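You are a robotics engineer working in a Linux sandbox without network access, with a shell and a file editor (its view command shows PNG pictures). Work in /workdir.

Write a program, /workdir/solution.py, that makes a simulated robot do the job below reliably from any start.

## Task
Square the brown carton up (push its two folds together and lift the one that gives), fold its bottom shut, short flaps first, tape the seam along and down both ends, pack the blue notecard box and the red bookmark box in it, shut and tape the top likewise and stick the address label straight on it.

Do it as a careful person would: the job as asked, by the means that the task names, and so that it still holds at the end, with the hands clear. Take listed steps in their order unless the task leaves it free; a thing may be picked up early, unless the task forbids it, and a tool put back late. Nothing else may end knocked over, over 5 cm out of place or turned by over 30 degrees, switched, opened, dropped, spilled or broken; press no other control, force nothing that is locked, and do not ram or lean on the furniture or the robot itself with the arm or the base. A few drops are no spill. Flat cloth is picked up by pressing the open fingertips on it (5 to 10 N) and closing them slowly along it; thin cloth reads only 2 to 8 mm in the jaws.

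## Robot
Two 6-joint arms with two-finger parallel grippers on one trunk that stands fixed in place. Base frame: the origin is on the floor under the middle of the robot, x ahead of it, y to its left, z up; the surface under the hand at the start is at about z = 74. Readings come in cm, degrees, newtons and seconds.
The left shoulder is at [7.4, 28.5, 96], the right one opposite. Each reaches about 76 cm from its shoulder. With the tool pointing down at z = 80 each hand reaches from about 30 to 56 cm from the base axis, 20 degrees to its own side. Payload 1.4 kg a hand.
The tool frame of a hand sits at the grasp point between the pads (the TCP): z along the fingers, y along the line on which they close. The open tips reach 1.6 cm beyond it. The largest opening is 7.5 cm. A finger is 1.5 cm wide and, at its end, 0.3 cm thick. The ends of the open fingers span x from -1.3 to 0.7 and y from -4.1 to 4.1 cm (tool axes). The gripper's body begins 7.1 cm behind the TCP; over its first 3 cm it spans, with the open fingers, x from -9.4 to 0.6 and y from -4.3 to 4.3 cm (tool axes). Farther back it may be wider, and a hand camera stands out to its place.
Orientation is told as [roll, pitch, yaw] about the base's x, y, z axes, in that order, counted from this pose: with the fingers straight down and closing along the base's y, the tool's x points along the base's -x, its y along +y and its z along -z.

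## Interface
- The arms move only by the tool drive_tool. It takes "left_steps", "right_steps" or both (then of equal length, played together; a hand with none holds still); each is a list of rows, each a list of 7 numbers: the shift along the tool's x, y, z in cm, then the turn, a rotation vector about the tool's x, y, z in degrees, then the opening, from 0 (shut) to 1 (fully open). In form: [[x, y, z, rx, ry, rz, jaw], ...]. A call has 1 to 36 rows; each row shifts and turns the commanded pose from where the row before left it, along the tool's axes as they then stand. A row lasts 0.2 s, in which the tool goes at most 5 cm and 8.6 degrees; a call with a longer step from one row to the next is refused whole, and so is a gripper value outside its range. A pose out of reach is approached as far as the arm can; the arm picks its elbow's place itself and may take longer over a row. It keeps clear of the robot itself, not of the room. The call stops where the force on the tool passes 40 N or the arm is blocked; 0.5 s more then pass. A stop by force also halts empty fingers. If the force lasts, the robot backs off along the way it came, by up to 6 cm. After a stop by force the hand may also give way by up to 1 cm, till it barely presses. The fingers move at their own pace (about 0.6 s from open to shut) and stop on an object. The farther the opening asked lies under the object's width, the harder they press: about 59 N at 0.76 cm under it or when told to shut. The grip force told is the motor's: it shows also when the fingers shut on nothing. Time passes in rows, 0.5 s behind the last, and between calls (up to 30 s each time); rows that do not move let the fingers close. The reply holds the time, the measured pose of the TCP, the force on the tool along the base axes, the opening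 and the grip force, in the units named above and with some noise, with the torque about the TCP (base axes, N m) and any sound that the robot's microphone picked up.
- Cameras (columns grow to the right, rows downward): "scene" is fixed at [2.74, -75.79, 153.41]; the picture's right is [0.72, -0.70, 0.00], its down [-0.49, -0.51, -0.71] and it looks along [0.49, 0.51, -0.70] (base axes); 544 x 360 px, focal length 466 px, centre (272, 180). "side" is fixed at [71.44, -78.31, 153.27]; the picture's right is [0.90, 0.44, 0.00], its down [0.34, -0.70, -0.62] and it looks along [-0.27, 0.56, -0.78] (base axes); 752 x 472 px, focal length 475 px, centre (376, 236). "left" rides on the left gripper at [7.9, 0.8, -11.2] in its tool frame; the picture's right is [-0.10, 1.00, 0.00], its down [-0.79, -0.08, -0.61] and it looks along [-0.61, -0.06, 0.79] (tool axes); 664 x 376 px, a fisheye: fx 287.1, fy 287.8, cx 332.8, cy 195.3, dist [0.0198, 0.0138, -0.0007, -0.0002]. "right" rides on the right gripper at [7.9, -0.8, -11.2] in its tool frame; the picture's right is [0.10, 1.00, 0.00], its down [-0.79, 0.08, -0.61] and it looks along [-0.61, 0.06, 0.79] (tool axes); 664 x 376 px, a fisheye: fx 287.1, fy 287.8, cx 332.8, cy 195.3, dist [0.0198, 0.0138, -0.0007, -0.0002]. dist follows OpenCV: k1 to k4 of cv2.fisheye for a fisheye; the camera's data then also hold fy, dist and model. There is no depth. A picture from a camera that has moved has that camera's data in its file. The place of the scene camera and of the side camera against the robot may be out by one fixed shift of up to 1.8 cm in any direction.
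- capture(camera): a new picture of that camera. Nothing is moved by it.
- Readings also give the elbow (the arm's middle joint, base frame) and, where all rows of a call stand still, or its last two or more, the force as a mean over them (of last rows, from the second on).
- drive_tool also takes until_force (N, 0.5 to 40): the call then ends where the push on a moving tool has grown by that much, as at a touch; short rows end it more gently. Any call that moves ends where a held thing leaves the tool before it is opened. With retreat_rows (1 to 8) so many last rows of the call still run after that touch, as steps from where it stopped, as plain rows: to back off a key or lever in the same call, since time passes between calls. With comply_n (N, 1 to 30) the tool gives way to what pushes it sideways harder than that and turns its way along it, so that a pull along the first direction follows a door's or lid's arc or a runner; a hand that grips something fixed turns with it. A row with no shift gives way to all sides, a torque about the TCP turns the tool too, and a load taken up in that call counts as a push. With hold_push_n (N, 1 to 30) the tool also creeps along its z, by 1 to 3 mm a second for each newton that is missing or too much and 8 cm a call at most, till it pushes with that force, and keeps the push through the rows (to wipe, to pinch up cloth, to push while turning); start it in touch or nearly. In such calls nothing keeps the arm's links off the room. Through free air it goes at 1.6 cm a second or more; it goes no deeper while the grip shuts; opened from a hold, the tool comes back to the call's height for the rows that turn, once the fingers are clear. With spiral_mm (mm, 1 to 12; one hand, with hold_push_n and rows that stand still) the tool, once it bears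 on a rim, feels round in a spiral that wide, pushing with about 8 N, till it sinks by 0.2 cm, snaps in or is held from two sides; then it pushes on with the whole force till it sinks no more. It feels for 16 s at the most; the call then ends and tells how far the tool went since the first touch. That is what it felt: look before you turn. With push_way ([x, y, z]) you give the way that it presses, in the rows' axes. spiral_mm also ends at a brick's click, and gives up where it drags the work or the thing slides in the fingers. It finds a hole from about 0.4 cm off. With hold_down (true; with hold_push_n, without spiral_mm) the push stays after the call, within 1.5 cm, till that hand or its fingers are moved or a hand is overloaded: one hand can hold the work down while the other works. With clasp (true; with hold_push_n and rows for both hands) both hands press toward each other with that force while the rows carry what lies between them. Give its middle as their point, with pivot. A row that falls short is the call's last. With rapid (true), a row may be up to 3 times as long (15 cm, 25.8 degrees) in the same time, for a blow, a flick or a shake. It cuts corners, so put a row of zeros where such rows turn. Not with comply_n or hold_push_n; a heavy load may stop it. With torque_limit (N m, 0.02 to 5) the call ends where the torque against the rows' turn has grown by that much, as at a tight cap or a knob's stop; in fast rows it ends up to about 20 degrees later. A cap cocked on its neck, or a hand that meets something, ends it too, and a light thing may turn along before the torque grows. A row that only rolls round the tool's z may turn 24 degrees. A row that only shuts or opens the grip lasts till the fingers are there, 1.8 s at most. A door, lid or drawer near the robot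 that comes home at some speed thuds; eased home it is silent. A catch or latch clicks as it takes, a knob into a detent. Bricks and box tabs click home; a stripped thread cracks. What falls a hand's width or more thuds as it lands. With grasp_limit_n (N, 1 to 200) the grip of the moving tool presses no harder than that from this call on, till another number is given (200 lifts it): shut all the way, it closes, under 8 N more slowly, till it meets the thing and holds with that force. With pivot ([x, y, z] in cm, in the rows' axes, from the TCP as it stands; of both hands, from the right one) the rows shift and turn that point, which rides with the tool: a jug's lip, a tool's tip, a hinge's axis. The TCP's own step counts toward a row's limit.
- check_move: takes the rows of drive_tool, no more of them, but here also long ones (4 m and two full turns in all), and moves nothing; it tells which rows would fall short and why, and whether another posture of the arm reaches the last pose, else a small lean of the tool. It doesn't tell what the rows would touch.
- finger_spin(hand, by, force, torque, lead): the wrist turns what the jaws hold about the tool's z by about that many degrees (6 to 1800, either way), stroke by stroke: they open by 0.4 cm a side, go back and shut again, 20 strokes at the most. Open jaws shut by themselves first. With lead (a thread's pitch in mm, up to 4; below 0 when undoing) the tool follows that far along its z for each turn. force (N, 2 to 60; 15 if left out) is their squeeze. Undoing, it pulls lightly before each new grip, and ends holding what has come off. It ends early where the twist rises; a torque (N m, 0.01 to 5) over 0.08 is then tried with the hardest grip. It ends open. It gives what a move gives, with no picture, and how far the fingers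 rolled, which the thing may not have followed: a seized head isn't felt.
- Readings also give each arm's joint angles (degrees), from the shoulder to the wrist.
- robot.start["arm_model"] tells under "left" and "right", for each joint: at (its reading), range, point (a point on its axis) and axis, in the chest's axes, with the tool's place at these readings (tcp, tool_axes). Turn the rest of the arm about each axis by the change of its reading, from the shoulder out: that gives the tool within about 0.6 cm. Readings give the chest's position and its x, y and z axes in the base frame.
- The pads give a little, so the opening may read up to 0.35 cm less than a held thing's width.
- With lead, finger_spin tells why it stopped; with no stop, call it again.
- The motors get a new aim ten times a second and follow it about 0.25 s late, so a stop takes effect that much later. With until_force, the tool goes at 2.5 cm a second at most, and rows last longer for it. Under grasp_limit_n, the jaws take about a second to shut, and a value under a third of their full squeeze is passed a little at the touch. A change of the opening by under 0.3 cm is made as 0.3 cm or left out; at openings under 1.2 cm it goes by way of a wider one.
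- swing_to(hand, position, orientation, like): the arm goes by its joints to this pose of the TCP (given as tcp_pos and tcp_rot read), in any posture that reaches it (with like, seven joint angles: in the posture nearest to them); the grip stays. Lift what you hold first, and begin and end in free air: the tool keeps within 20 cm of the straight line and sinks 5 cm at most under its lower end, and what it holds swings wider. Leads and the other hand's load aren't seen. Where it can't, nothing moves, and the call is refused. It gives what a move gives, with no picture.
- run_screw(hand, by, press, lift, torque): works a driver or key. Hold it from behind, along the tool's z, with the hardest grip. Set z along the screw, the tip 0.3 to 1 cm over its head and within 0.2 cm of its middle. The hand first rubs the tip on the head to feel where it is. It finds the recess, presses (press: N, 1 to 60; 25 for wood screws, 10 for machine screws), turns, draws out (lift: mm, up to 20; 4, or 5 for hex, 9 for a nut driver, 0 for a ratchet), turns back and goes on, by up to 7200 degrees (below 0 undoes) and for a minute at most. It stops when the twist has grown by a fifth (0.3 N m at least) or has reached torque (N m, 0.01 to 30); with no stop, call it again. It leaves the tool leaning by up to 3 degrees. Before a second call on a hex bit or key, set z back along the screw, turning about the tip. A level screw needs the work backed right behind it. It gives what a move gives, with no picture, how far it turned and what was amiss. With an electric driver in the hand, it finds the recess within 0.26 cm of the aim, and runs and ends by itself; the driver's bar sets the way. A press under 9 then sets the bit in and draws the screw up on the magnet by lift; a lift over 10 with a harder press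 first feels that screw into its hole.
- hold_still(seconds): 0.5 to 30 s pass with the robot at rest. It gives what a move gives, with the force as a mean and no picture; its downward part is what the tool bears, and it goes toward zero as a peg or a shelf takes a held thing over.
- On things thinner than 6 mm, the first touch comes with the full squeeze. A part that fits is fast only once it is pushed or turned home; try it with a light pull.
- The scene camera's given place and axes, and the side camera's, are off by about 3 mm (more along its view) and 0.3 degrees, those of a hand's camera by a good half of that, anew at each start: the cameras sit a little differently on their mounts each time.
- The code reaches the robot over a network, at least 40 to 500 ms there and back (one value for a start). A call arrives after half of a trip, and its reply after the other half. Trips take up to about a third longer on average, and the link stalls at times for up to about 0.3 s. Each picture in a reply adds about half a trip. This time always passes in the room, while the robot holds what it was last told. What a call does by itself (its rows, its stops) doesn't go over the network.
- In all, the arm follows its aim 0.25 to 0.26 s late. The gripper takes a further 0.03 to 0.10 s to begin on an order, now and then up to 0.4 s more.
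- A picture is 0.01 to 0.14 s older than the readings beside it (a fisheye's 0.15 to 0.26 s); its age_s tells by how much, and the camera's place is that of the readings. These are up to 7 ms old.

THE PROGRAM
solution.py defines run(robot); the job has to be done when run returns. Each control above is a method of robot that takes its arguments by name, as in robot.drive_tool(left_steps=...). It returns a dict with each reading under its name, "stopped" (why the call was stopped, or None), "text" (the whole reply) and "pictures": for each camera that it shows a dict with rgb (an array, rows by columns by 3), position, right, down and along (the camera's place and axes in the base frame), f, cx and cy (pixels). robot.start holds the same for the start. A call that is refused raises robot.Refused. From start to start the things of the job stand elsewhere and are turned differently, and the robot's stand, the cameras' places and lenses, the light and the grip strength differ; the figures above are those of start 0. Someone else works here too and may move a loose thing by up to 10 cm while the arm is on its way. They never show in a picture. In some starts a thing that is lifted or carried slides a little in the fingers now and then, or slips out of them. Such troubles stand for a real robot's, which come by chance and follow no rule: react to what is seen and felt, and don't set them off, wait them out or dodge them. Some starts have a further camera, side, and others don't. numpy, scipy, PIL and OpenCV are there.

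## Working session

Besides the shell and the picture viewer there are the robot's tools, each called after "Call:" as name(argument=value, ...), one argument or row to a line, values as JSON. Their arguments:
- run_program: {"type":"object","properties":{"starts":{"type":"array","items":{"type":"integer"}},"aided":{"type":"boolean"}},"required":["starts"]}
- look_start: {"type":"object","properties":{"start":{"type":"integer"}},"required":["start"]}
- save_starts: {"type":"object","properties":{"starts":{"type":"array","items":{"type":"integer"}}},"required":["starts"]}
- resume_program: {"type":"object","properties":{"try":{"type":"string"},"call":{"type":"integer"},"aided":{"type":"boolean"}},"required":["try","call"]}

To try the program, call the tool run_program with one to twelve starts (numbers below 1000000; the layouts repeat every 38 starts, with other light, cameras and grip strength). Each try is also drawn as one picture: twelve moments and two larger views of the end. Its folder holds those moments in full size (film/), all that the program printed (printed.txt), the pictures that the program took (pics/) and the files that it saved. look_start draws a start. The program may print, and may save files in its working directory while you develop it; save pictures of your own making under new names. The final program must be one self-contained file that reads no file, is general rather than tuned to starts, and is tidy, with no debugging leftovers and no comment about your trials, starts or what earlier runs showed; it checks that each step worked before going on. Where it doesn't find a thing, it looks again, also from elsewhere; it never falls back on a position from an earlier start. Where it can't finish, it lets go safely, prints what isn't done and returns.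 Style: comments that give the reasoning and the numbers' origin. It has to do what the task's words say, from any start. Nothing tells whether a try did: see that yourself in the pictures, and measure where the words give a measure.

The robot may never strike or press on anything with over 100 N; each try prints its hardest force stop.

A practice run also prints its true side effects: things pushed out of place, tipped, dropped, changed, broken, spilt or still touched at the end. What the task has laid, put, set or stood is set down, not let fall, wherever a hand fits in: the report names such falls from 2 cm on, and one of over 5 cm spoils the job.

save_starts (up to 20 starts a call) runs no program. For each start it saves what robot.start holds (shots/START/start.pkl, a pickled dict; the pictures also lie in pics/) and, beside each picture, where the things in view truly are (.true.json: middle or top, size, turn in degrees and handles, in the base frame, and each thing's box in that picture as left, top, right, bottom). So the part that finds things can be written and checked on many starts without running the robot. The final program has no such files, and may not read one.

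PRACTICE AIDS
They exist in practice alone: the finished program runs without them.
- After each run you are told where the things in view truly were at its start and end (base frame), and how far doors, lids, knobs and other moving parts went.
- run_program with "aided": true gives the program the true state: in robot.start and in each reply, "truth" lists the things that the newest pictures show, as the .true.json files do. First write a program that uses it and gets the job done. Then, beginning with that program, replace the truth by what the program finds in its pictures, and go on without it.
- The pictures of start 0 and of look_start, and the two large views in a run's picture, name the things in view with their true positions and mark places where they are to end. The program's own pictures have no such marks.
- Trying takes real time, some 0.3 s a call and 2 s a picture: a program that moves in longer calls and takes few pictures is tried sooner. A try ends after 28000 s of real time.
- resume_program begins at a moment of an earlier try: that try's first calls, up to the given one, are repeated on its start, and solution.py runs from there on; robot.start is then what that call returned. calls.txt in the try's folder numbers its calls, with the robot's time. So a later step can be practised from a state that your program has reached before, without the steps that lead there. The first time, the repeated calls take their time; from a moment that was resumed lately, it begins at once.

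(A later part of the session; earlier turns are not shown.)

```bash
cd /workdir; python3 - <<'E'
import json,pickle,glob,numpy as np
for s in range(38):
    T={}
    for f in glob.glob(f'shots/{s}/pics/*.true.json'):
        for t in json.load(open(f))['things']: T[t['name']]=t
    d=pickle.load(open(f'shots/{s}/start.pkl','rb'))
    print(s, list(d['pictures']), 'L',d['left_tcp_pos'],'R',d['right_tcp_pos'], 'chest',d['chest position'])
    for n,t in T.items():
        if 'flap' in n or 'wall' in n: continue
        print('    ',n,t.get('centre',t.get('top')),t.get('size'),t.get('yaw'), {k:v for k,v in t.items() if k not in('name','centre','top','size','yaw','box','tilt','foot_top_z')})
E
python3 -c "
import scipy, cv2, PIL, numpy; print(scipy.__version__, cv2.__version__, PIL.__version__, numpy.__version__)
import matplotlib"
```

```text
0 ['scene', 'right', 'left', 'side'] L [27.25, 2.46, 95.6] R [28.09, -27.58, 95.53] chest [0.0, 0.01, 96.02]
     blue notecard box [33.1, -6.1, 75.6] [5.4, 9.6, 3.2] -93.0 {}
     brown carton inside [40.3, -25.3, 81.6] [19.8, 13.3] -121.0 {}
     red bookmark box [37.6, 1.2, 75.3] [4.6, 12.0, 2.6] -94.0 {}
     address label [51.3, -4.9, 81.5] [6.4, 9.6, 0.0] -54.0 {}
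     label feeder [54.1, -2.9, 77.7] [12.0, 11.8, 7.5] -54.0 {}
1 ['scene', 'right', 'left', 'side'] L [32.8, 21.65, 95.55] R [32.48, -7.86, 95.47] chest [0.01, 0.0, 96.0]
     brown carton [40.4, -1.1, 74.2] [21.0, 9.6, 0.4] -124.0 {}
     blue notecard box [37.5, 29.6, 75.6] [5.4, 9.6, 3.2] -178.0 {}
     brown carton inside [36.9, 1.2, 81.6] [19.8, 13.3] -124.0 {}
     red bookmark box [24.0, 18.7, 75.3] [4.6, 12.0, 2.6] -161.0 {}
     address label [47.8, 21.2, 81.5] [6.4, 9.6, 0.0] -59.0 {}
     label feeder [50.8, 23.0, 77.7] [12.0, 11.8, 7.5] -59.0 {}
2 ['scene', 'right', 'left', 'side'] L [32.3, 22.66, 95.53] R [30.93, -11.89, 95.55] chest [0.0, 0.0, 96.0]
     brown carton [41.3, -8.2, 74.2] [21.0, 9.6, 0.4] -99.0 {}
     blue notecard box [36.7, 18.8, 75.6] [5.4, 9.6, 3.2] -68.0 {}
     brown carton inside [37.1, -7.6, 81.6] [19.8, 13.3] -99.0 {}
     red bookmark box [45.1, 33.5, 75.3] [4.6, 12.0, 2.6] -93.0 {}
     address label [57.6, 18.1, 81.5] [6.4, 9.6, 0.0] -97.0 {}
     label feeder [61.1, 17.6, 77.7] [12.0, 11.8, 7.5] -97.0 {}
3 ['scene', 'right', 'left', 'side'] L [32.08, 9.14, 95.59] R [28.0, -18.31, 101.56] chest [-0.01, 0.0, 96.0]
     brown carton [33.5, -18.4, 74.2] [21.0, 9.6, 0.4] -72.0 {}
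     blue notecard box [39.8, 6.4, 75.6] [5.4, 9.6, 3.2] 78.0 {}
     brown carton inside [29.5, -19.7, 81.6] [19.8, 13.3] -72.0 {}
     red bookmark box [31.7, 23.0, 75.3] [4.6, 12.0, 2.6] -78.0 {}
     address label [55.0, 1.7, 81.5] [6.4, 9.6, 0.0] -60.0 {}
     label feeder [58.0, 3.4, 77.7] [12.0, 11.8, 7.5] -60.0 {}
4 ['scene', 'right', 'left', 'side'] L [24.23, 48.47, 98.83] R [26.64, -6.7, 100.76] chest [-0.0, -0.01, 96.01]
     brown carton [47.7, -6.7, 74.2] [21.0, 9.6, 0.4] -112.0 {}
     blue notecard box [42.9, 15.6, 75.6] [5.4, 9.6, 3.2] -149.0 {}
     brown carton inside [43.8, -5.1, 81.6] [19.8, 13.3] -112.0 {}
     red bookmark box [44.6, 31.0, 75.3] [4.6, 12.0, 2.6] 113.0 {}
     address label [54.5, 13.6, 81.5] [6.4, 9.6, 0.0] -62.0 {}
5 ['scene', 'right', 'left', 'side'] L [32.28, 52.81, 95.64] R [31.13, -11.72, 95.54] chest [0.01, -0.01, 96.0]
     brown carton [44.4, -9.5, 74.2] [21.0, 9.6, 0.4] -79.0 {}
     blue notecard box [39.5, 9.6, 75.6] [5.4, 9.6, 3.2] -91.0 {}
     brown carton inside [40.3, -10.3, 81.6] [19.8, 13.3] -79.0 {}
     red bookmark box [42.5, 21.4, 75.3] [4.6, 12.0, 2.6] -135.0 {}
     address label [55.1, 14.3, 81.5] [6.4, 9.6, 0.0] -114.0 {}
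     teal stream sample card [50.1, 73.2, 75.7] [4.8, 17.0, 0.3] -89.0 {}
6 ['scene', 'right', 'left', 'side'] L [30.64, 13.04, 97.72] R [25.55, -9.78, 101.31] chest [0.01, -0.0, 96.02]
     brown carton [48.1, -11.2, 74.2] [21.0, 9.6, 0.4] -89.0 {}
     blue notecard box [36.7, 5.5, 75.6] [5.4, 9.6, 3.2] 6.0 {}
     brown carton inside [43.9, -11.3, 81.6] [19.8, 13.3] -89.0 {}
     red bookmark box [50.5, 25.3, 75.3] [4.6, 12.0, 2.6] -172.0 {}
     address label [62.1, 9.9, 81.5] [6.4, 9.6, 0.0] -101.0 {}
     label feeder [65.5, 9.2, 77.7] [12.0, 11.8, 7.5] -101.0 {}
7 ['scene', 'right', 'left', 'side'] L [26.9, 4.36, 95.61] R [32.42, -22.7, 95.59] chest [0.0, 0.0, 96.0]
     brown carton [38.8, -18.9, 74.2] [21.0, 9.6, 0.4] -97.0 {}
     blue notecard box [34.1, 3.3, 75.6] [5.4, 9.6, 3.2] 108.0 {}
     brown carton inside [34.6, -18.4, 81.6] [19.8, 13.3] -97.0 {}
     red bookmark box [28.4, 18.2, 75.3] [4.6, 12.0, 2.6] 76.0 {}
     address label [49.5, 5.8, 81.5] [6.4, 9.6, 0.0] -63.0 {}
8 ['scene', 'right', 'left', 'side'] L [31.21, 11.88, 98.74] R [30.56, -13.3, 95.58] chest [-0.02, -0.0, 96.0]
     brown carton [41.9, -12.1, 74.2] [21.0, 9.6, 0.4] -96.0 {}
     blue notecard box [35.6, 11.3, 75.6] [5.4, 9.6, 3.2] -56.0 {}
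     brown carton inside [37.7, -11.6, 81.6] [19.8, 13.3] -96.0 {}
     red bookmark box [38.7, 27.1, 75.3] [4.6, 12.0, 2.6] -160.0 {}
     address label [57.9, 4.0, 81.5] [6.4, 9.6, 0.0] -74.0 {}
9 ['scene', 'right', 'left', 'side'] L [25.63, 46.64, 98.06] R [30.25, -14.13, 101.91] chest [-0.01, 0.01, 96.01]
     brown carton [46.6, -9.8, 74.2] [21.0, 9.6, 0.4] -90.0 {}
     blue notecard box [46.1, 7.4, 75.6] [5.4, 9.6, 3.2] 20.0 {}
     brown carton inside [42.4, -9.8, 81.6] [19.8, 13.3] -90.0 {}
     red bookmark box [54.1, 25.9, 75.3] [4.6, 12.0, 2.6] -74.0 {}
     address label [56.7, 14.0, 81.5] [6.4, 9.6, 0.0] -90.0 {}
10 ['scene', 'right', 'left', 'side'] L [34.53, 50.1, 95.53] R [30.18, -14.3, 98.35] chest [0.01, 0.0, 96.01]
     brown carton [50.7, -16.5, 74.2] [21.0, 9.6, 0.4] -105.0 {}
     blue notecard box [47.1, 4.5, 75.6] [5.4, 9.6, 3.2] 78.0 {}
     brown carton inside [46.6, -15.5, 81.6] [19.8, 13.3] -105.0 {}
     red bookmark box [47.5, 20.5, 75.3] [4.6, 12.0, 2.6] 161.0 {}
     address label [56.7, 9.0, 81.5] [6.4, 9.6, 0.0] -90.0 {}
     teal stream sample card [50.1, 68.2, 75.7] [4.8, 17.0, 0.3] -89.0 {}
     pink blossom sample card [50.1, 76.0, 75.7] [4.8, 17.0, 0.3] -90.0 {}
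11 ['scene', 'right', 'left', 'side'] L [31.37, 11.44, 95.55] R [30.08, -14.41, 100.27] chest [-0.01, -0.0, 96.01]
     brown carton [47.6, -9.9, 74.2] [21.0, 9.6, 0.4] -76.0 {}
     blue notecard box [46.8, 6.8, 75.6] [5.4, 9.6, 3.2] 94.0 {}
     brown carton inside [43.5, -11.0, 81.6] [19.8, 13.3] -76.0 {}
     red bookmark box [48.9, 16.4, 75.3] [4.6, 12.0, 2.6] 67.0 {}
     address label [60.9, 9.0, 81.5] [6.4, 9.6, 0.0] -76.0 {}
     label feeder [64.3, 9.8, 77.7] [12.0, 11.8, 7.5] -76.0 {}
12 ['scene', 'right', 'left', 'side'] L [33.52, 51.43, 95.5] R [30.5, -13.55, 95.56] chest [-0.0, -0.0, 95.97]
     brown carton [50.4, -13.4, 74.2] [21.0, 9.6, 0.4] -80.0 {}
     blue notecard box [43.4, 7.5, 75.6] [5.4, 9.6, 3.2] -165.0 {}
     brown carton inside [46.3, -14.1, 81.6] [19.8, 13.3] -80.0 {}
     red bookmark box [48.6, 22.7, 75.3] [4.6, 12.0, 2.6] 41.0 {}
     address label [67.6, 11.2, 81.5] [6.4, 9.6, 0.0] -121.0 {}
     teal stream sample card [55.1, 68.2, 75.7] [4.8, 17.0, 0.3] -89.0 {}
     pink blossom sample card [55.1, 76.0, 75.7] [4.8, 17.0, 0.3] -90.0 {}
     purple vine sample card [55.1, 83.8, 75.7] [4.8, 17.0, 0.3] -91.0 {}
13 ['scene', 'right', 'left', 'side'] L [26.76, 5.41, 99.1] R [34.47, -25.91, 95.56] chest [0.01, -0.01, 95.99]
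     brown carton [49.6, -25.5, 74.2] [21.0, 9.6, 0.4] -103.0 {}
     blue notecard box [39.2, -6.0, 75.6] [5.4, 9.6, 3.2] 32.0 {}
     brown carton inside [45.5, -24.5, 81.6] [19.8, 13.3] -103.0 {}
     red bookmark box [41.3, 10.0, 75.3] [4.6, 12.0, 2.6] -18.0 {}
     address label [51.9, -1.0, 81.5] [6.4, 9.6, 0.0] -85.0 {}
14 ['scene', 'right', 'left', 'side'] L [28.12, 43.53, 101.34] R [35.14, -17.94, 95.51] chest [0.0, -0.01, 95.99]
     brown carton [44.2, -19.2, 74.2] [21.0, 9.6, 0.4] -86.0 {}
     blue notecard box [48.5, 23.1, 75.6] [5.4, 9.6, 3.2] -79.0 {}
     brown carton inside [40.0, -19.4, 81.6] [19.8, 13.3] -86.0 {}
     red bookmark box [44.9, 4.0, 75.3] [4.6, 12.0, 2.6] -4.0 {}
     address label [64.1, 6.6, 81.5] [6.4, 9.6, 0.0] -102.0 {}
     teal stream sample card [50.1, 68.2, 75.7] [4.8, 17.0, 0.3] -89.0 {}
     red tape gun [49.5, -52.6, 76.9] [30.7, 12.5, 5.8] 10.0 {'handles': [[40.6, -55.9, 76.9]]}
     label feeder [67.5, 5.9, 77.7] [12.0, 11.8, 7.5] -102.0 {}
15 ['scene', 'right', 'left', 'side'] L [29.26, 16.13, 100.77] R [30.72, -12.89, 95.55] chest [0.01, 0.01, 96.0]
     brown carton [46.9, -9.4, 74.2] [21.0, 9.6, 0.4] -108.0 {}
     blue notecard box [39.8, 10.3, 75.6] [5.4, 9.6, 3.2] 64.0 {}
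     brown carton inside [42.9, -8.1, 81.6] [19.8, 13.3] -108.0 {}
     red bookmark box [42.5, 29.8, 75.3] [4.6, 12.0, 2.6] -73.0 {}
     address label [58.2, 17.7, 81.5] [6.4, 9.6, 0.0] -97.0 {}
16 ['scene', 'right', 'left', 'side'] L [26.92, 4.32, 98.1] R [31.31, -23.99, 101.5] chest [-0.0, -0.0, 96.0]
     brown carton [28.7, -18.6, 74.2] [21.0, 9.6, 0.4] -80.0 {}
     blue notecard box [42.6, -0.3, 75.6] [5.4, 9.6, 3.2] -18.0 {}
     brown carton inside [24.6, -19.3, 81.6] [19.8, 13.3] -80.0 {}
     red bookmark box [27.4, 4.7, 75.3] [4.6, 12.0, 2.6] -14.0 {}
     address label [53.8, 1.4, 81.5] [6.4, 9.6, 0.0] -86.0 {}
17 ['scene', 'right', 'left', 'side'] L [30.76, 12.95, 100.84] R [30.94, -12.42, 95.55] chest [0.01, -0.01, 95.99]
     brown carton [38.0, -10.3, 74.2] [21.0, 9.6, 0.4] -67.0 {}
     blue notecard box [39.5, 10.7, 75.6] [5.4, 9.6, 3.2] 97.0 {}
     brown carton inside [34.1, -11.9, 81.6] [19.8, 13.3] -67.0 {}
     red bookmark box [45.7, 23.7, 75.3] [4.6, 12.0, 2.6] -98.0 {}
     address label [54.7, 11.3, 81.5] [6.4, 9.6, 0.0] -117.0 {}
     label feeder [57.8, 9.7, 77.7] [12.0, 11.8, 7.5] -117.0 {}
     red tape gun [44.5, -47.6, 76.9] [30.7, 12.5, 5.8] 10.0 {'handles': [[35.6, -50.9, 76.9]]}
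18 ['scene', 'right', 'left', 'side'] L [32.26, 7.91, 95.55] R [28.98, -16.53, 99.44] chest [0.0, -0.02, 96.0]
     brown carton [45.7, -18.2, 74.2] [21.0, 9.6, 0.4] 1.0 {}
     blue notecard box [44.0, 5.3, 75.6] [5.4, 9.6, 3.2] -154.0 {}
     brown carton inside [45.8, -22.4, 81.6] [19.8, 13.3] 1.0 {}
     red bookmark box [40.8, 20.9, 75.3] [4.6, 12.0, 2.6] 110.0 {}
     address label [59.3, 10.5, 81.5] [6.4, 9.6, 0.0] -69.0 {}
     label feeder [62.5, 11.8, 77.7] [12.0, 11.8, 7.5] -69.0 {}
     red tape gun [49.5, -47.6, 76.9] [30.7, 12.5, 5.8] 10.0 {'handles': [[40.6, -50.9, 76.9]]}
19 ['scene', 'right', 'left', 'side'] L [31.0, 12.54, 95.58] R [31.92, -9.45, 95.52] chest [-0.0, 0.01, 95.99]
     brown carton [50.1, -7.5, 74.2] [21.0, 9.6, 0.4] -79.0 {}
     blue notecard box [50.1, 12.4, 75.6] [5.4, 9.6, 3.2] -12.0 {}
     brown carton inside [46.0, -8.3, 81.6] [19.8, 13.3] -79.0 {}
     red bookmark box [45.5, 32.6, 75.3] [4.6, 12.0, 2.6] -91.0 {}
     address label [64.3, 8.4, 81.5] [6.4, 9.6, 0.0] -95.0 {}
20 ['scene', 'right', 'left', 'side'] L [32.24, 8.35, 95.59] R [30.64, -24.91, 95.54] chest [-0.0, -0.0, 95.99]
     brown carton [53.1, -29.7, 74.2] [21.0, 9.6, 0.4] -158.0 {}
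     blue notecard box [44.4, 0.8, 75.6] [5.4, 9.6, 3.2] -13.0 {}
     brown carton inside [51.6, -25.8, 81.6] [19.8, 13.3] -158.0 {}
     red bookmark box [56.6, 19.6, 75.3] [4.6, 12.0, 2.6] -91.0 {}
     address label [60.2, 3.7, 81.5] [6.4, 9.6, 0.0] -67.0 {}
     label feeder [63.4, 5.1, 77.7] [12.0, 11.8, 7.5] -67.0 {}
21 ['scene', 'right', 'left', 'side'] L [31.0, 12.51, 100.69] R [30.23, -14.25, 99.54] chest [0.01, 0.01, 96.01]
     brown carton [46.4, -8.5, 74.2] [21.0, 9.6, 0.4] -83.0 {}
     blue notecard box [51.0, 19.8, 75.6] [5.4, 9.6, 3.2] 103.0 {}
     brown carton inside [42.2, -9.0, 81.6] [19.8, 13.3] -83.0 {}
     red bookmark box [39.8, 17.4, 75.3] [4.6, 12.0, 2.6] -173.0 {}
     address label [67.8, 4.6, 81.5] [6.4, 9.6, 0.0] -98.0 {}
22 ['scene', 'right', 'left', 'side'] L [29.56, 15.47, 98.35] R [31.29, -11.66, 95.59] chest [-0.0, 0.02, 96.01]
     brown carton [39.7, -7.2, 74.2] [21.0, 9.6, 0.4] -75.0 {}
     blue notecard box [46.4, 12.1, 75.6] [5.4, 9.6, 3.2] 58.0 {}
     brown carton inside [35.7, -8.3, 81.6] [19.8, 13.3] -75.0 {}
     red bookmark box [34.3, 17.3, 75.3] [4.6, 12.0, 2.6] 170.0 {}
     address label [50.0, 25.5, 81.5] [6.4, 9.6, 0.0] -58.0 {}
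23 ['scene', 'right', 'left', 'side'] L [34.49, 49.65, 95.67] R [33.12, -21.39, 98.58] chest [0.01, -0.0, 96.0]
     brown carton [47.5, -18.6, 74.2] [21.0, 9.6, 0.4] -57.0 {}
     blue notecard box [46.9, 20.9, 75.6] [5.4, 9.6, 3.2] 62.0 {}
     brown carton inside [44.0, -20.9, 81.6] [19.8, 13.3] -57.0 {}
     red bookmark box [35.7, 16.0, 75.3] [4.6, 12.0, 2.6] -8.0 {}
     address label [58.8, 11.6, 81.5] [6.4, 9.6, 0.0] -108.0 {}
     teal stream sample card [50.1, 68.2, 75.7] [4.8, 17.0, 0.3] -89.0 {}
     pink blossom sample card [50.1, 76.0, 75.7] [4.8, 17.0, 0.3] -90.0 {}
24 ['scene', 'right', 'left', 'side'] L [31.24, 11.62, 95.54] R [35.06, -18.22, 95.51] chest [0.0, 0.01, 95.99]
     brown carton [52.9, -19.2, 74.2] [21.0, 9.6, 0.4] -117.0 {}
     blue notecard box [45.2, 3.4, 75.6] [5.4, 9.6, 3.2] -96.0 {}
     brown carton inside [49.1, -17.2, 81.6] [19.8, 13.3] -117.0 {}
     red bookmark box [50.1, 14.2, 75.3] [4.6, 12.0, 2.6] -59.0 {}
     address label [63.3, 8.1, 81.5] [6.4, 9.6, 0.0] -117.0 {}
25 ['scene', 'right', 'left', 'side'] L [29.29, 41.44, 95.28] R [27.46, -19.05, 102.63] chest [-0.01, -0.01, 96.01]
     brown carton [51.7, -23.9, 74.2] [21.0, 9.6, 0.4] -73.0 {}
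     blue notecard box [42.7, -3.3, 75.6] [5.4, 9.6, 3.2] 128.0 {}
     brown carton inside [47.7, -25.1, 81.6] [19.8, 13.3] -73.0 {}
     red bookmark box [42.5, 15.9, 75.3] [4.6, 12.0, 2.6] 171.0 {}
     address label [56.7, 7.4, 81.5] [6.4, 9.6, 0.0] -66.0 {}
     teal stream sample card [55.1, 63.2, 75.7] [4.8, 17.0, 0.3] -89.0 {}
     pink blossom sample card [55.1, 71.0, 75.7] [4.8, 17.0, 0.3] -90.0 {}
26 ['scene', 'right', 'left', 'side'] L [28.07, 43.43, 97.61] R [32.23, -22.78, 101.28] chest [0.02, 0.01, 96.0]
     brown carton [48.3, -15.7, 74.2] [21.0, 9.6, 0.4] -94.0 {}
     blue notecard box [32.1, -2.0, 75.6] [5.4, 9.6, 3.2] 36.0 {}
     brown carton inside [44.1, -15.4, 81.6] [19.8, 13.3] -94.0 {}
     red bookmark box [40.2, 14.5, 75.3] [4.6, 12.0, 2.6] -97.0 {}
     address label [53.7, 8.6, 81.5] [6.4, 9.6, 0.0] -75.0 {}
     teal stream sample card [45.1, 68.2, 75.7] [4.8, 17.0, 0.3] -89.0 {}
27 ['scene', 'right', 'left', 'side'] L [29.35, 41.13, 99.03] R [29.94, -25.72, 101.15] chest [0.01, 0.0, 96.01]
     brown carton [41.6, -19.8, 74.2] [21.0, 9.6, 0.4] -90.0 {}
     blue notecard box [30.9, -3.9, 75.6] [5.4, 9.6, 3.2] 110.0 {}
     brown carton inside [37.4, -19.8, 81.6] [19.8, 13.3] -90.0 {}
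     red bookmark box [41.9, 10.7, 75.3] [4.6, 12.0, 2.6] 179.0 {}
     address label [51.7, 4.0, 81.5] [6.4, 9.6, 0.0] -90.0 {}
     teal stream sample card [45.1, 63.2, 75.7] [4.8, 17.0, 0.3] -89.0 {}
     pink blossom sample card [45.1, 71.0, 75.7] [4.8, 17.0, 0.3] -90.0 {}
     red tape gun [44.5, -57.6, 76.9] [30.7, 12.5, 5.8] 10.0 {'handles': [[35.6, -60.9, 76.9]]}
28 ['scene', 'right', 'left', 'side'] L [27.12, 3.4, 98.7] R [31.47, -23.84, 100.41] chest [0.0, -0.02, 96.01]
     brown carton [41.6, -24.8, 74.2] [21.0, 9.6, 0.4] -90.0 {}
     blue notecard box [37.0, -6.1, 75.6] [5.4, 9.6, 3.2] 62.0 {}
     brown carton inside [37.4, -24.8, 81.6] [19.8, 13.3] -90.0 {}
     red bookmark box [31.9, 11.7, 75.3] [4.6, 12.0, 2.6] -59.0 {}
     address label [51.7, -1.0, 81.5] [6.4, 9.6, 0.0] -90.0 {}
     label feeder [55.2, -1.0, 77.7] [12.0, 11.8, 7.5] -90.0 {}
29 ['scene', 'right', 'left', 'side'] L [27.32, 1.61, 95.62] R [33.87, -28.59, 95.53] chest [0.02, 0.0, 96.0]
     brown carton [34.0, -19.5, 74.2] [21.0, 9.6, 0.4] -90.0 {}
     blue notecard box [28.1, 1.2, 75.6] [5.4, 9.6, 3.2] -135.0 {}
     brown carton inside [29.8, -19.6, 81.6] [19.8, 13.3] -90.0 {}
     red bookmark box [32.0, 21.6, 75.3] [4.6, 12.0, 2.6] -118.0 {}
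     address label [51.2, -4.7, 81.5] [6.4, 9.6, 0.0] -60.0 {}
30 ['scene', 'right', 'left', 'side'] L [31.42, 11.71, 95.58] R [32.09, -9.23, 95.5] chest [0.01, 0.02, 96.01]
     brown carton [47.2, -9.2, 74.2] [21.0, 9.6, 0.4] -75.0 {}
     blue notecard box [57.8, 29.3, 75.6] [5.4, 9.6, 3.2] 112.0 {}
     brown carton inside [43.1, -10.3, 81.6] [19.8, 13.3] -75.0 {}
     red bookmark box [40.8, 15.4, 75.3] [4.6, 12.0, 2.6] -58.0 {}
     address label [60.8, 10.5, 81.5] [6.4, 9.6, 0.0] -53.0 {}
     label feeder [63.6, 12.6, 77.7] [12.0, 11.8, 7.5] -53.0 {}
     red tape gun [49.5, -42.6, 76.9] [30.7, 12.5, 5.8] 10.0 {'handles': [[40.6, -45.9, 76.9]]}
31 ['scene', 'right', 'left', 'side'] L [32.24, 8.8, 95.5] R [30.12, -14.36, 98.53] chest [-0.01, -0.0, 96.0]
     brown carton [44.6, -18.2, 74.2] [21.0, 9.6, 0.4] -70.0 {}
     blue notecard box [56.3, 5.1, 75.6] [5.4, 9.6, 3.2] 132.0 {}
     brown carton inside [40.7, -19.6, 81.6] [19.8, 13.3] -70.0 {}
     red bookmark box [47.9, 22.4, 75.3] [4.6, 12.0, 2.6] -119.0 {}
     address label [67.5, 1.8, 81.5] [6.4, 9.6, 0.0] -74.0 {}
     label feeder [70.8, 2.7, 77.7] [12.0, 11.8, 7.5] -74.0 {}
32 ['scene', 'right', 'left', 'side'] L [26.89, 5.37, 98.79] R [33.55, -20.85, 95.53] chest [-0.01, 0.01, 95.98]
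     brown carton [45.9, -22.7, 74.2] [21.0, 9.6, 0.4] -74.0 {}
     blue notecard box [42.7, 4.0, 75.6] [5.4, 9.6, 3.2] -77.0 {}
     brown carton inside [41.9, -23.9, 81.6] [19.8, 13.3] -74.0 {}
     red bookmark box [47.7, 20.8, 75.3] [4.6, 12.0, 2.6] -60.0 {}
     address label [53.1, -1.1, 81.5] [6.4, 9.6, 0.0] -94.0 {}
     label feeder [56.6, -1.3, 77.7] [12.0, 11.8, 7.5] -94.0 {}
33 ['scene', 'right', 'left', 'side'] L [31.19, 12.14, 99.09] R [31.06, -11.86, 95.51] chest [0.0, 0.01, 96.01]
     brown carton [46.6, -14.8, 74.2] [21.0, 9.6, 0.4] -90.0 {}
     blue notecard box [41.0, 21.1, 75.6] [5.4, 9.6, 3.2] 99.0 {}
     brown carton inside [42.4, -14.8, 81.6] [19.8, 13.3] -90.0 {}
     red bookmark box [41.6, 9.8, 75.3] [4.6, 12.0, 2.6] 139.0 {}
     address label [56.7, 9.0, 81.5] [6.4, 9.6, 0.0] -90.0 {}
     label feeder [60.2, 9.0, 77.7] [12.0, 11.8, 7.5] -90.0 {}
34 ['scene', 'right', 'left', 'side'] L [26.27, 7.54, 99.67] R [30.4, -13.64, 95.54] chest [-0.0, -0.0, 96.0]
     brown carton [41.3, -13.0, 74.2] [21.0, 9.6, 0.4] -77.0 {}
     blue notecard box [42.9, 22.3, 75.6] [5.4, 9.6, 3.2] -25.0 {}
     brown carton inside [37.2, -13.9, 81.6] [19.8, 13.3] -77.0 {}
     red bookmark box [35.3, 7.4, 75.3] [4.6, 12.0, 2.6] 5.0 {}
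     address label [52.4, 14.5, 81.5] [6.4, 9.6, 0.0] -80.0 {}
35 ['scene', 'right', 'left', 'side'] L [31.59, 10.52, 95.55] R [34.95, -18.13, 95.49] chest [-0.0, 0.0, 95.99]
     blue notecard box [39.6, -0.6, 75.6] [5.4, 9.6, 3.2] 44.0 {}
     brown carton inside [46.0, -17.7, 81.6] [19.8, 13.3] -114.0 {}
     red bookmark box [40.4, 15.6, 75.3] [4.6, 12.0, 2.6] -74.0 {}
     address label [54.9, 9.3, 81.5] [6.4, 9.6, 0.0] -119.0 {}
     label feeder [58.0, 7.6, 77.7] [12.0, 11.8, 7.5] -119.0 {}
36 ['scene', 'right', 'left', 'side'] L [29.14, 41.46, 95.32] R [27.76, -18.52, 101.47] chest [0.01, 0.0, 96.01]
     brown carton [43.4, -23.0, 74.2] [21.0, 9.6, 0.4] -125.0 {}
     blue notecard box [35.3, -0.5, 75.6] [5.4, 9.6, 3.2] -100.0 {}
     brown carton inside [40.0, -20.6, 81.6] [19.8, 13.3] -125.0 {}
     red bookmark box [36.5, 14.8, 75.3] [4.6, 12.0, 2.6] -111.0 {}
     address label [54.1, 6.8, 81.5] [6.4, 9.6, 0.0] -63.0 {}
     teal stream sample card [45.1, 63.2, 75.7] [4.8, 17.0, 0.3] -89.0 {}
     pink blossom sample card [45.1, 71.0, 75.7] [4.8, 17.0, 0.3] -90.0 {}
37 ['scene', 'right', 'left', 'side'] L [29.92, 14.64, 101.88] R [31.38, -10.93, 98.99] chest [0.0, 0.01, 96.02]
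     brown carton [31.4, -11.2, 74.2] [21.0, 9.6, 0.4] -74.0 {}
     blue notecard box [38.3, 11.3, 75.6] [5.4, 9.6, 3.2] 95.0 {}
     brown carton inside [27.4, -12.4, 81.6] [19.8, 13.3] -74.0 {}
     red bookmark box [29.6, 25.5, 75.3] [4.6, 12.0, 2.6] 134.0 {}
     address label [52.0, 12.9, 81.5] [6.4, 9.6, 0.0] -98.0 {}
     label feeder [55.4, 12.4, 77.7] [12.0, 11.8, 7.5] -98.0 {}
1.16.1 4.12.0 12.3.0 2.3.5Traceback (most recent call last):
  File "<string>", line 3, in <module>
    import matplotlib
ModuleNotFoundError: No module named 'matplotlib'
```

```bash
cd /workdir; mkdir -p v; python3 - <<'E'
from PIL import Image
for k,(a,b) in enumerate([(0,9),(9,18),(18,27),(27,38)]):
    W=Image.new('RGB',(752*3,472*4 if b-a>9 else 472*3))
    for i,s in enumerate(range(a,b)):
        W.paste(Image.open(f'shots/{s}/pics/000_side.png'),(752*(i%3),472*(i//3)))
    W.save(f'v/side{k}.png')
    W=Image.new('RGB',(544*3,360*4 if b-a>9 else 360*3))
    for i,s in enumerate(range(a,b)):
        W.paste(Image.open(f'shots/{s}/pics/000_scene.png'),(544*(i%3),360*(i//3)))
    W.save(f'v/scene{k}.png')
for s in range(38):
    print(s,[Image.open(f'shots/{s}/pics/000_{c}.png').size for c in('scene','side','left','right')])
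E
```

```text
0 [(544, 360), (752, 472), (664, 376), (664, 376)]
1 [(544, 360), (752, 472), (664, 376), (664, 376)]
2 [(544, 360), (752, 472), (664, 376), (664, 376)]
3 [(544, 360), (752, 472), (664, 376), (664, 376)]
4 [(544, 360), (752, 472), (664, 376), (664, 376)]
5 [(544, 360), (752, 472), (664, 376), (664, 376)]
6 [(544, 360), (752, 472), (664, 376), (664, 376)]
7 [(544, 360), (752, 472), (664, 376), (664, 376)]
8 [(544, 360), (752, 472), (664, 376), (664, 376)]
9 [(544, 360), (752, 472), (664, 376), (664, 376)]
10 [(544, 360), (752, 472), (664, 376), (664, 376)]
11 [(544, 360), (752, 472), (664, 376), (664, 376)]
12 [(544, 360), (752, 472), (664, 376), (664, 376)]
13 [(544, 360), (752, 472), (664, 376), (664, 376)]
14 [(544, 360), (752, 472), (664, 376), (664, 376)]
15 [(544, 360), (752, 472), (664, 376), (664, 376)]
16 [(544, 360), (752, 472), (664, 376), (664, 376)]
17 [(544, 360), (752, 472), (664, 376), (664, 376)]
18 [(544, 360), (752, 472), (664, 376), (664, 376)]
19 [(544, 360), (752, 472), (664, 376), (664, 376)]
20 [(544, 360), (752, 472), (664, 376), (664, 376)]
21 [(544, 360), (752, 472), (664, 376), (664, 376)]
22 [(544, 360), (752, 472), (664, 376), (664, 376)]
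23 [(544, 360), (752, 472), (664, 376), (664, 376)]
24 [(544, 360), (752, 472), (664, 376), (664, 376)]
25 [(544, 360), (752, 472), (664, 376), (664, 376)]
26 [(544, 360), (752, 472), (664, 376), (664, 376)]
27 [(544, 360), (752, 472), (664, 376), (664, 376)]
28 [(544, 360), (752, 472), (664, 376), (664, 376)]
29 [(544, 360), (752, 472), (664, 376), (664, 376)]
30 [(544, 360), (752, 472), (664, 376), (664, 376)]
31 [(544, 360), (752, 472), (664, 376), (664, 376)]
32 [(544, 360), (752, 472), (664, 376), (664, 376)]
33 [(544, 360), (752, 472), (664, 376), (664, 376)]
34 [(544, 360), (752, 472), (664, 376), (664, 376)]
35 [(544, 360), (752, 472), (664, 376), (664, 376)]
36 [(544, 360), (752, 472), (664, 376), (664, 376)]
37 [(544, 360), (752, 472), (664, 376), (664, 376)]
```

View /workdir/v/side0.png

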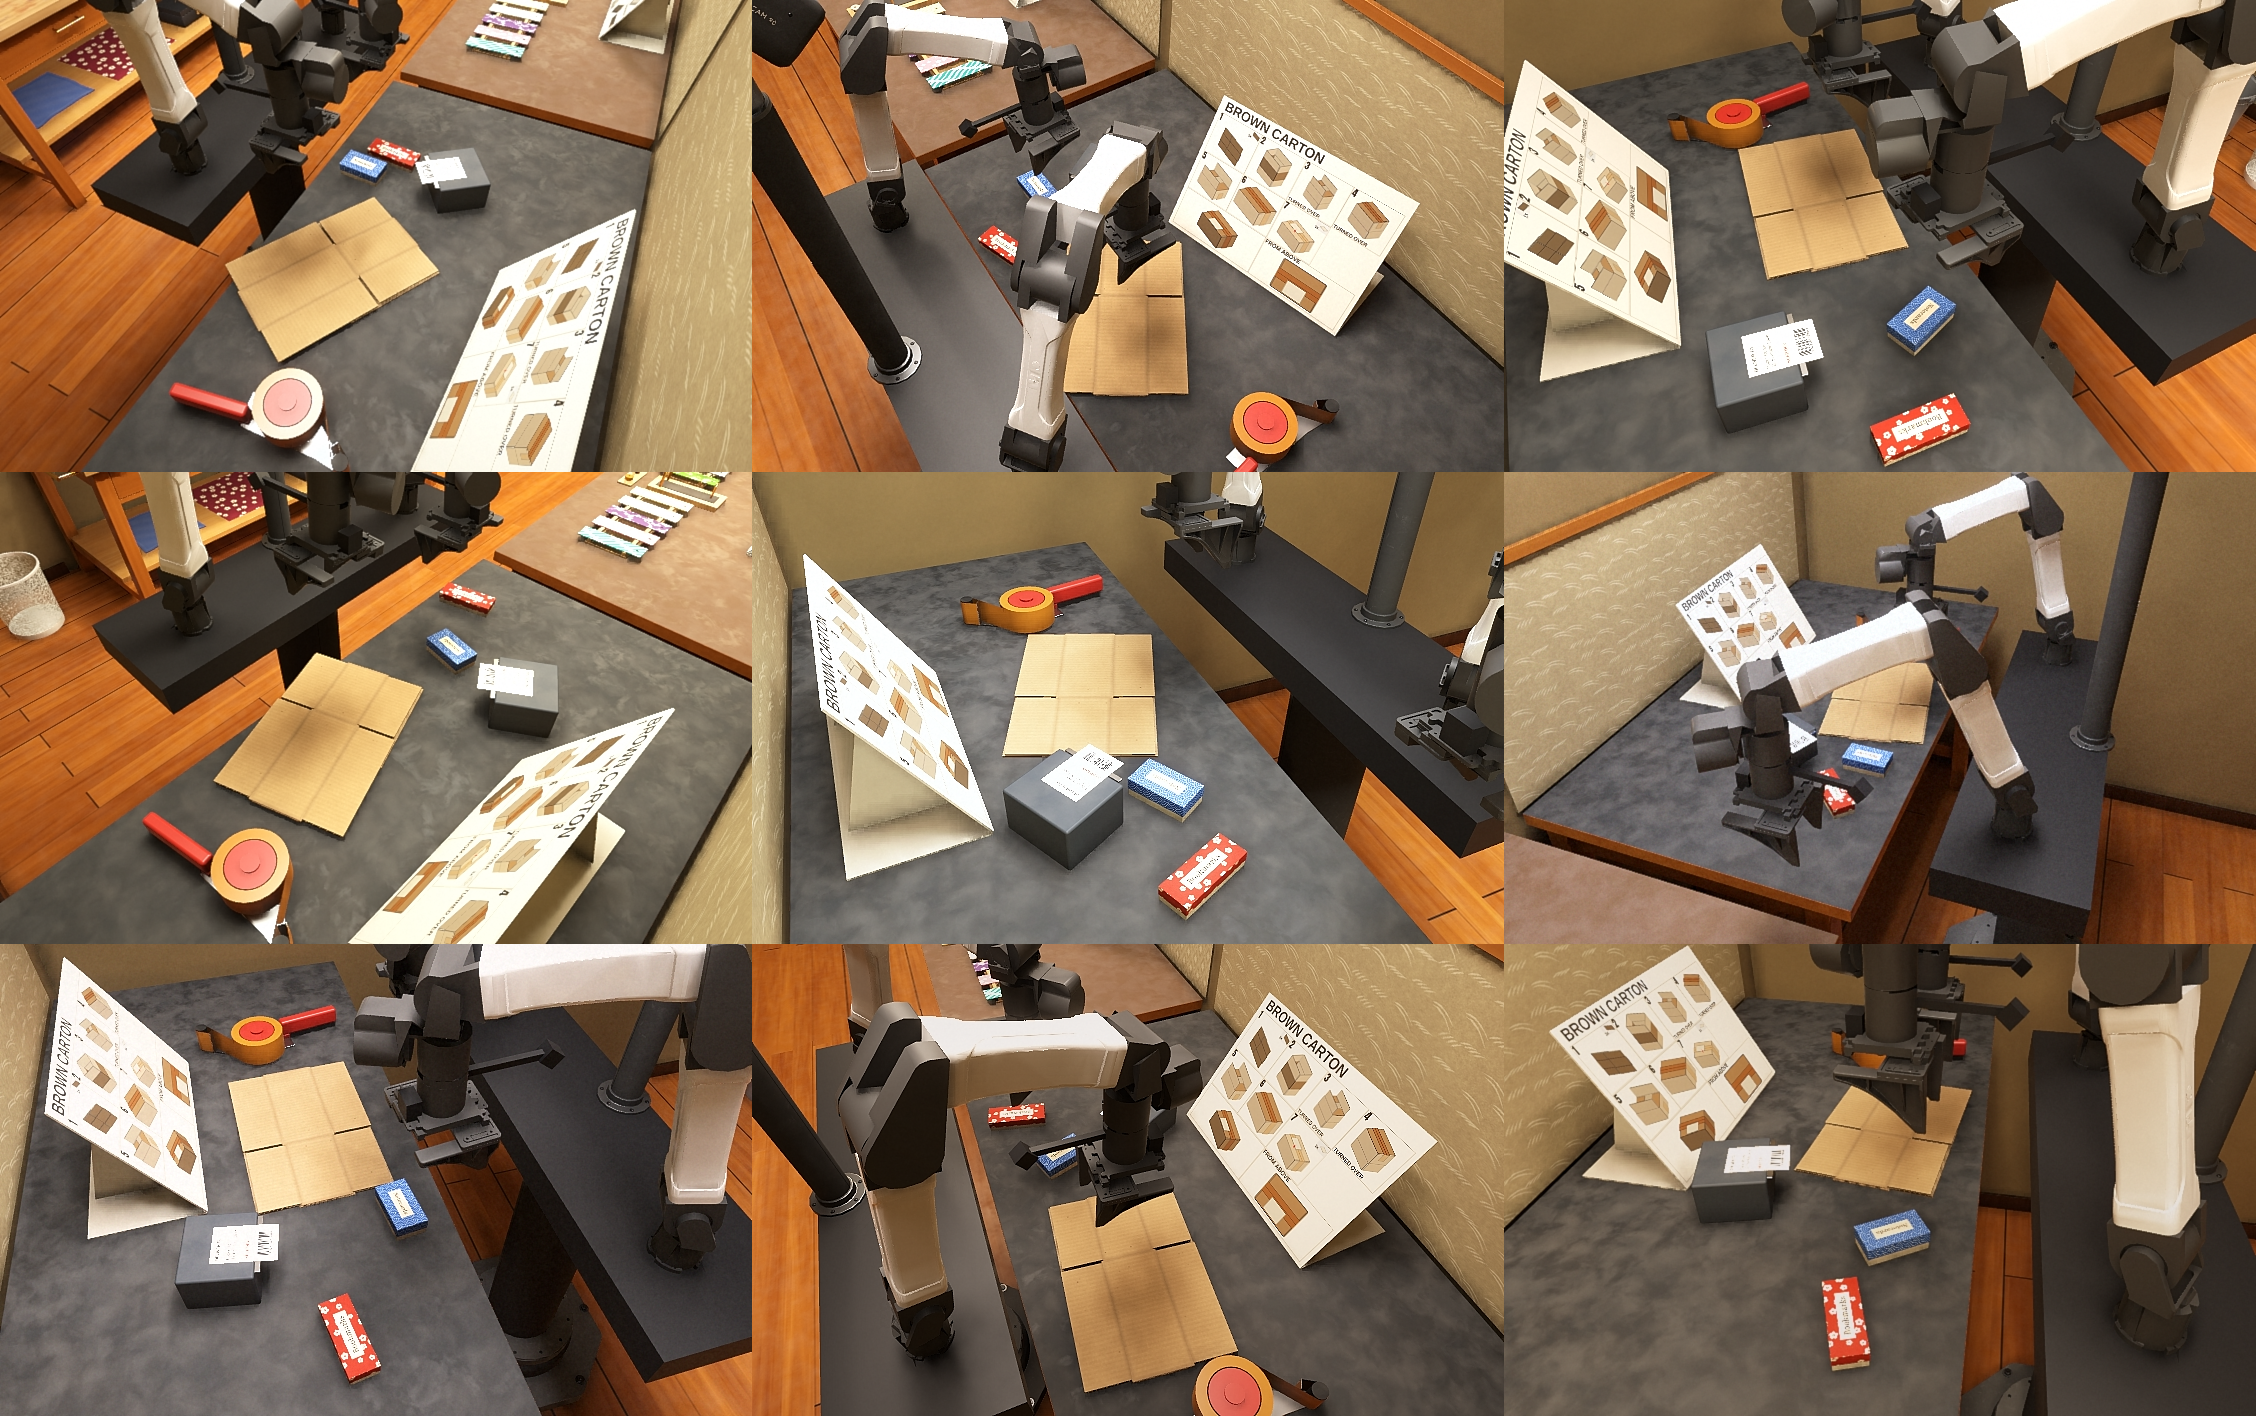

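View /workdir/v/scene0.png

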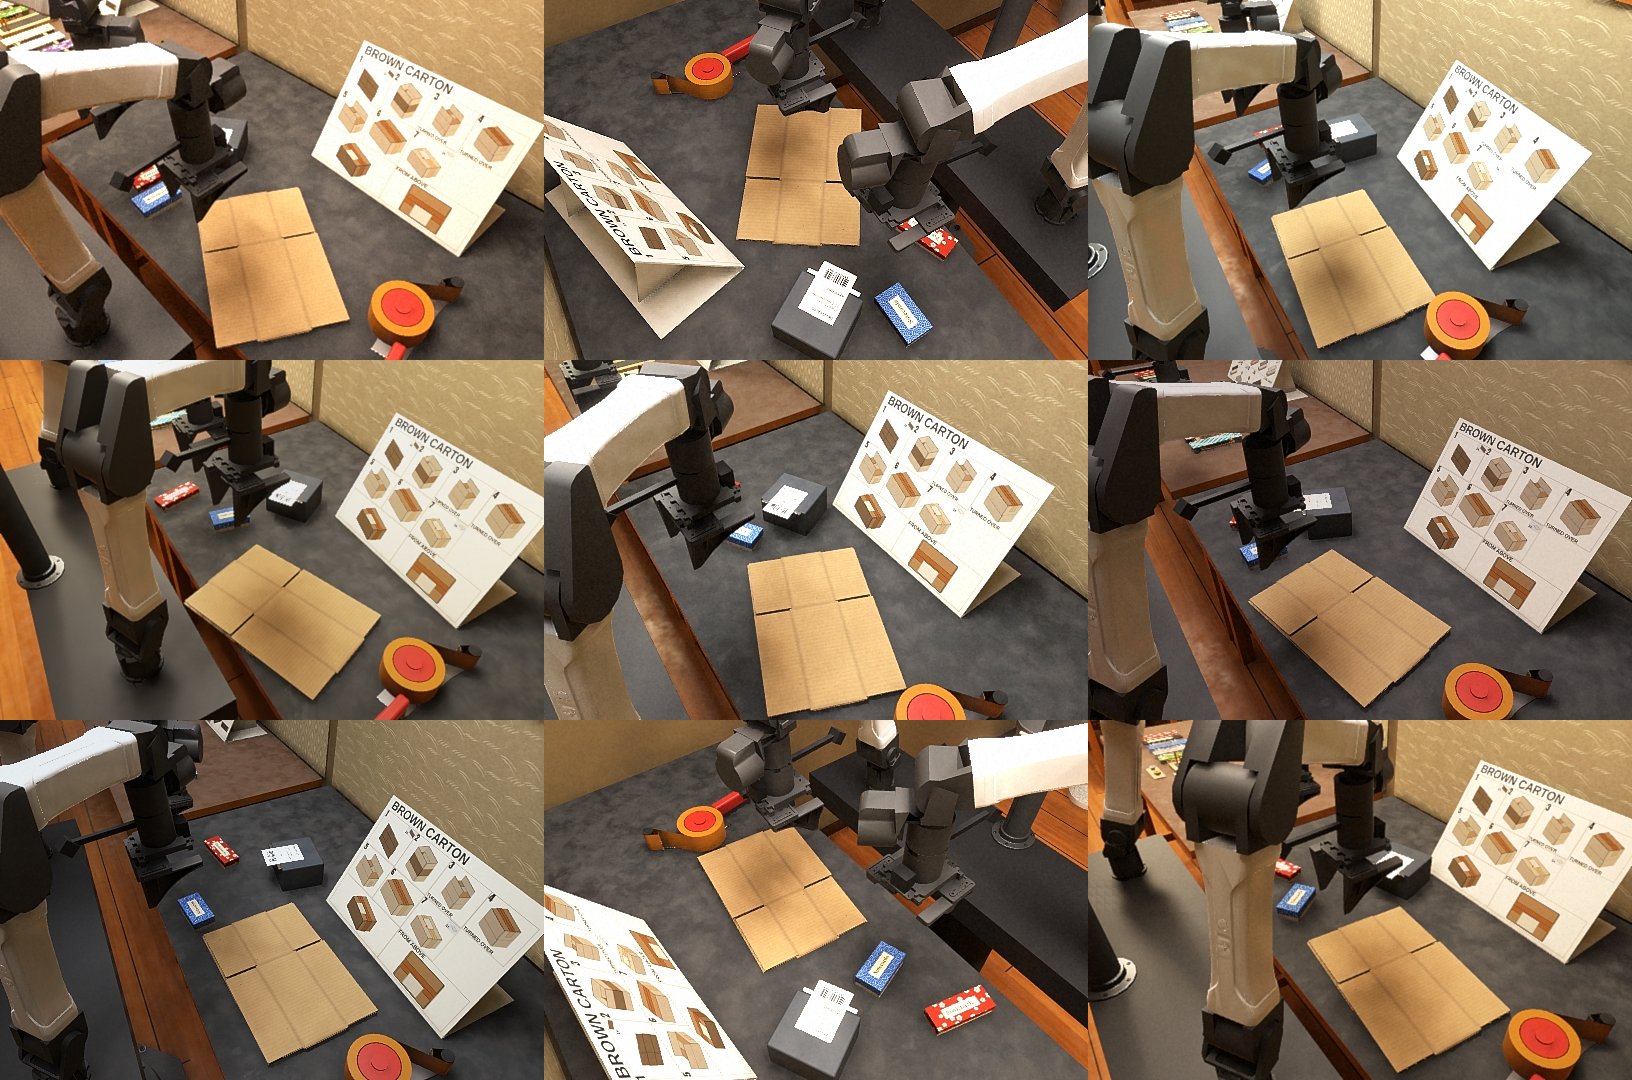

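```bash
mkdir -p /workdir/dev; cd /workdir; cat > solution.py <<'E'
import os, sys, json, numpy as np
from scipy.spatial.transform import Rotation as Ro
def run(robot):
    print(os.getcwd(), os.path.exists('/workdir/dev'), __file__ if '__file__' in globals() else None)
    print([a for a in dir(robot) if not a.startswith('_')])
    for t in robot.start['truth']: print(t)
    r=robot.drive_tool(right_steps=[[0,0,0,0,0,0,1]]*2)
    print(r['text']); print(list(r), list(r['pictures']))
    for i in range(4):
        r=robot.drive_tool(right_steps=[[-2,0,0,0,0,0,1]]*2)
        print(r['t'],r['right_tcp_pos'],r['right_tcp_rot'],r['right_wrist_force'],list(r['pictures']))
    for i in range(4):
        r=robot.drive_tool(right_steps=[[2,0,0,0,0,0,1]]*2)
        print(r['t'],r['right_tcp_pos'],r['right_tcp_rot'],r['right_wrist_force'],list(r['pictures']))
    r=robot.check_move(right_steps=[[-50,0,0,0,0,0,1]])
    print(r)
    r=robot.hold_still(seconds=0.5)
    print(r['text'], list(r))
    r=robot.capture(camera='right')
    print(r['text'], list(r))
E
```

```text
(no output)
```

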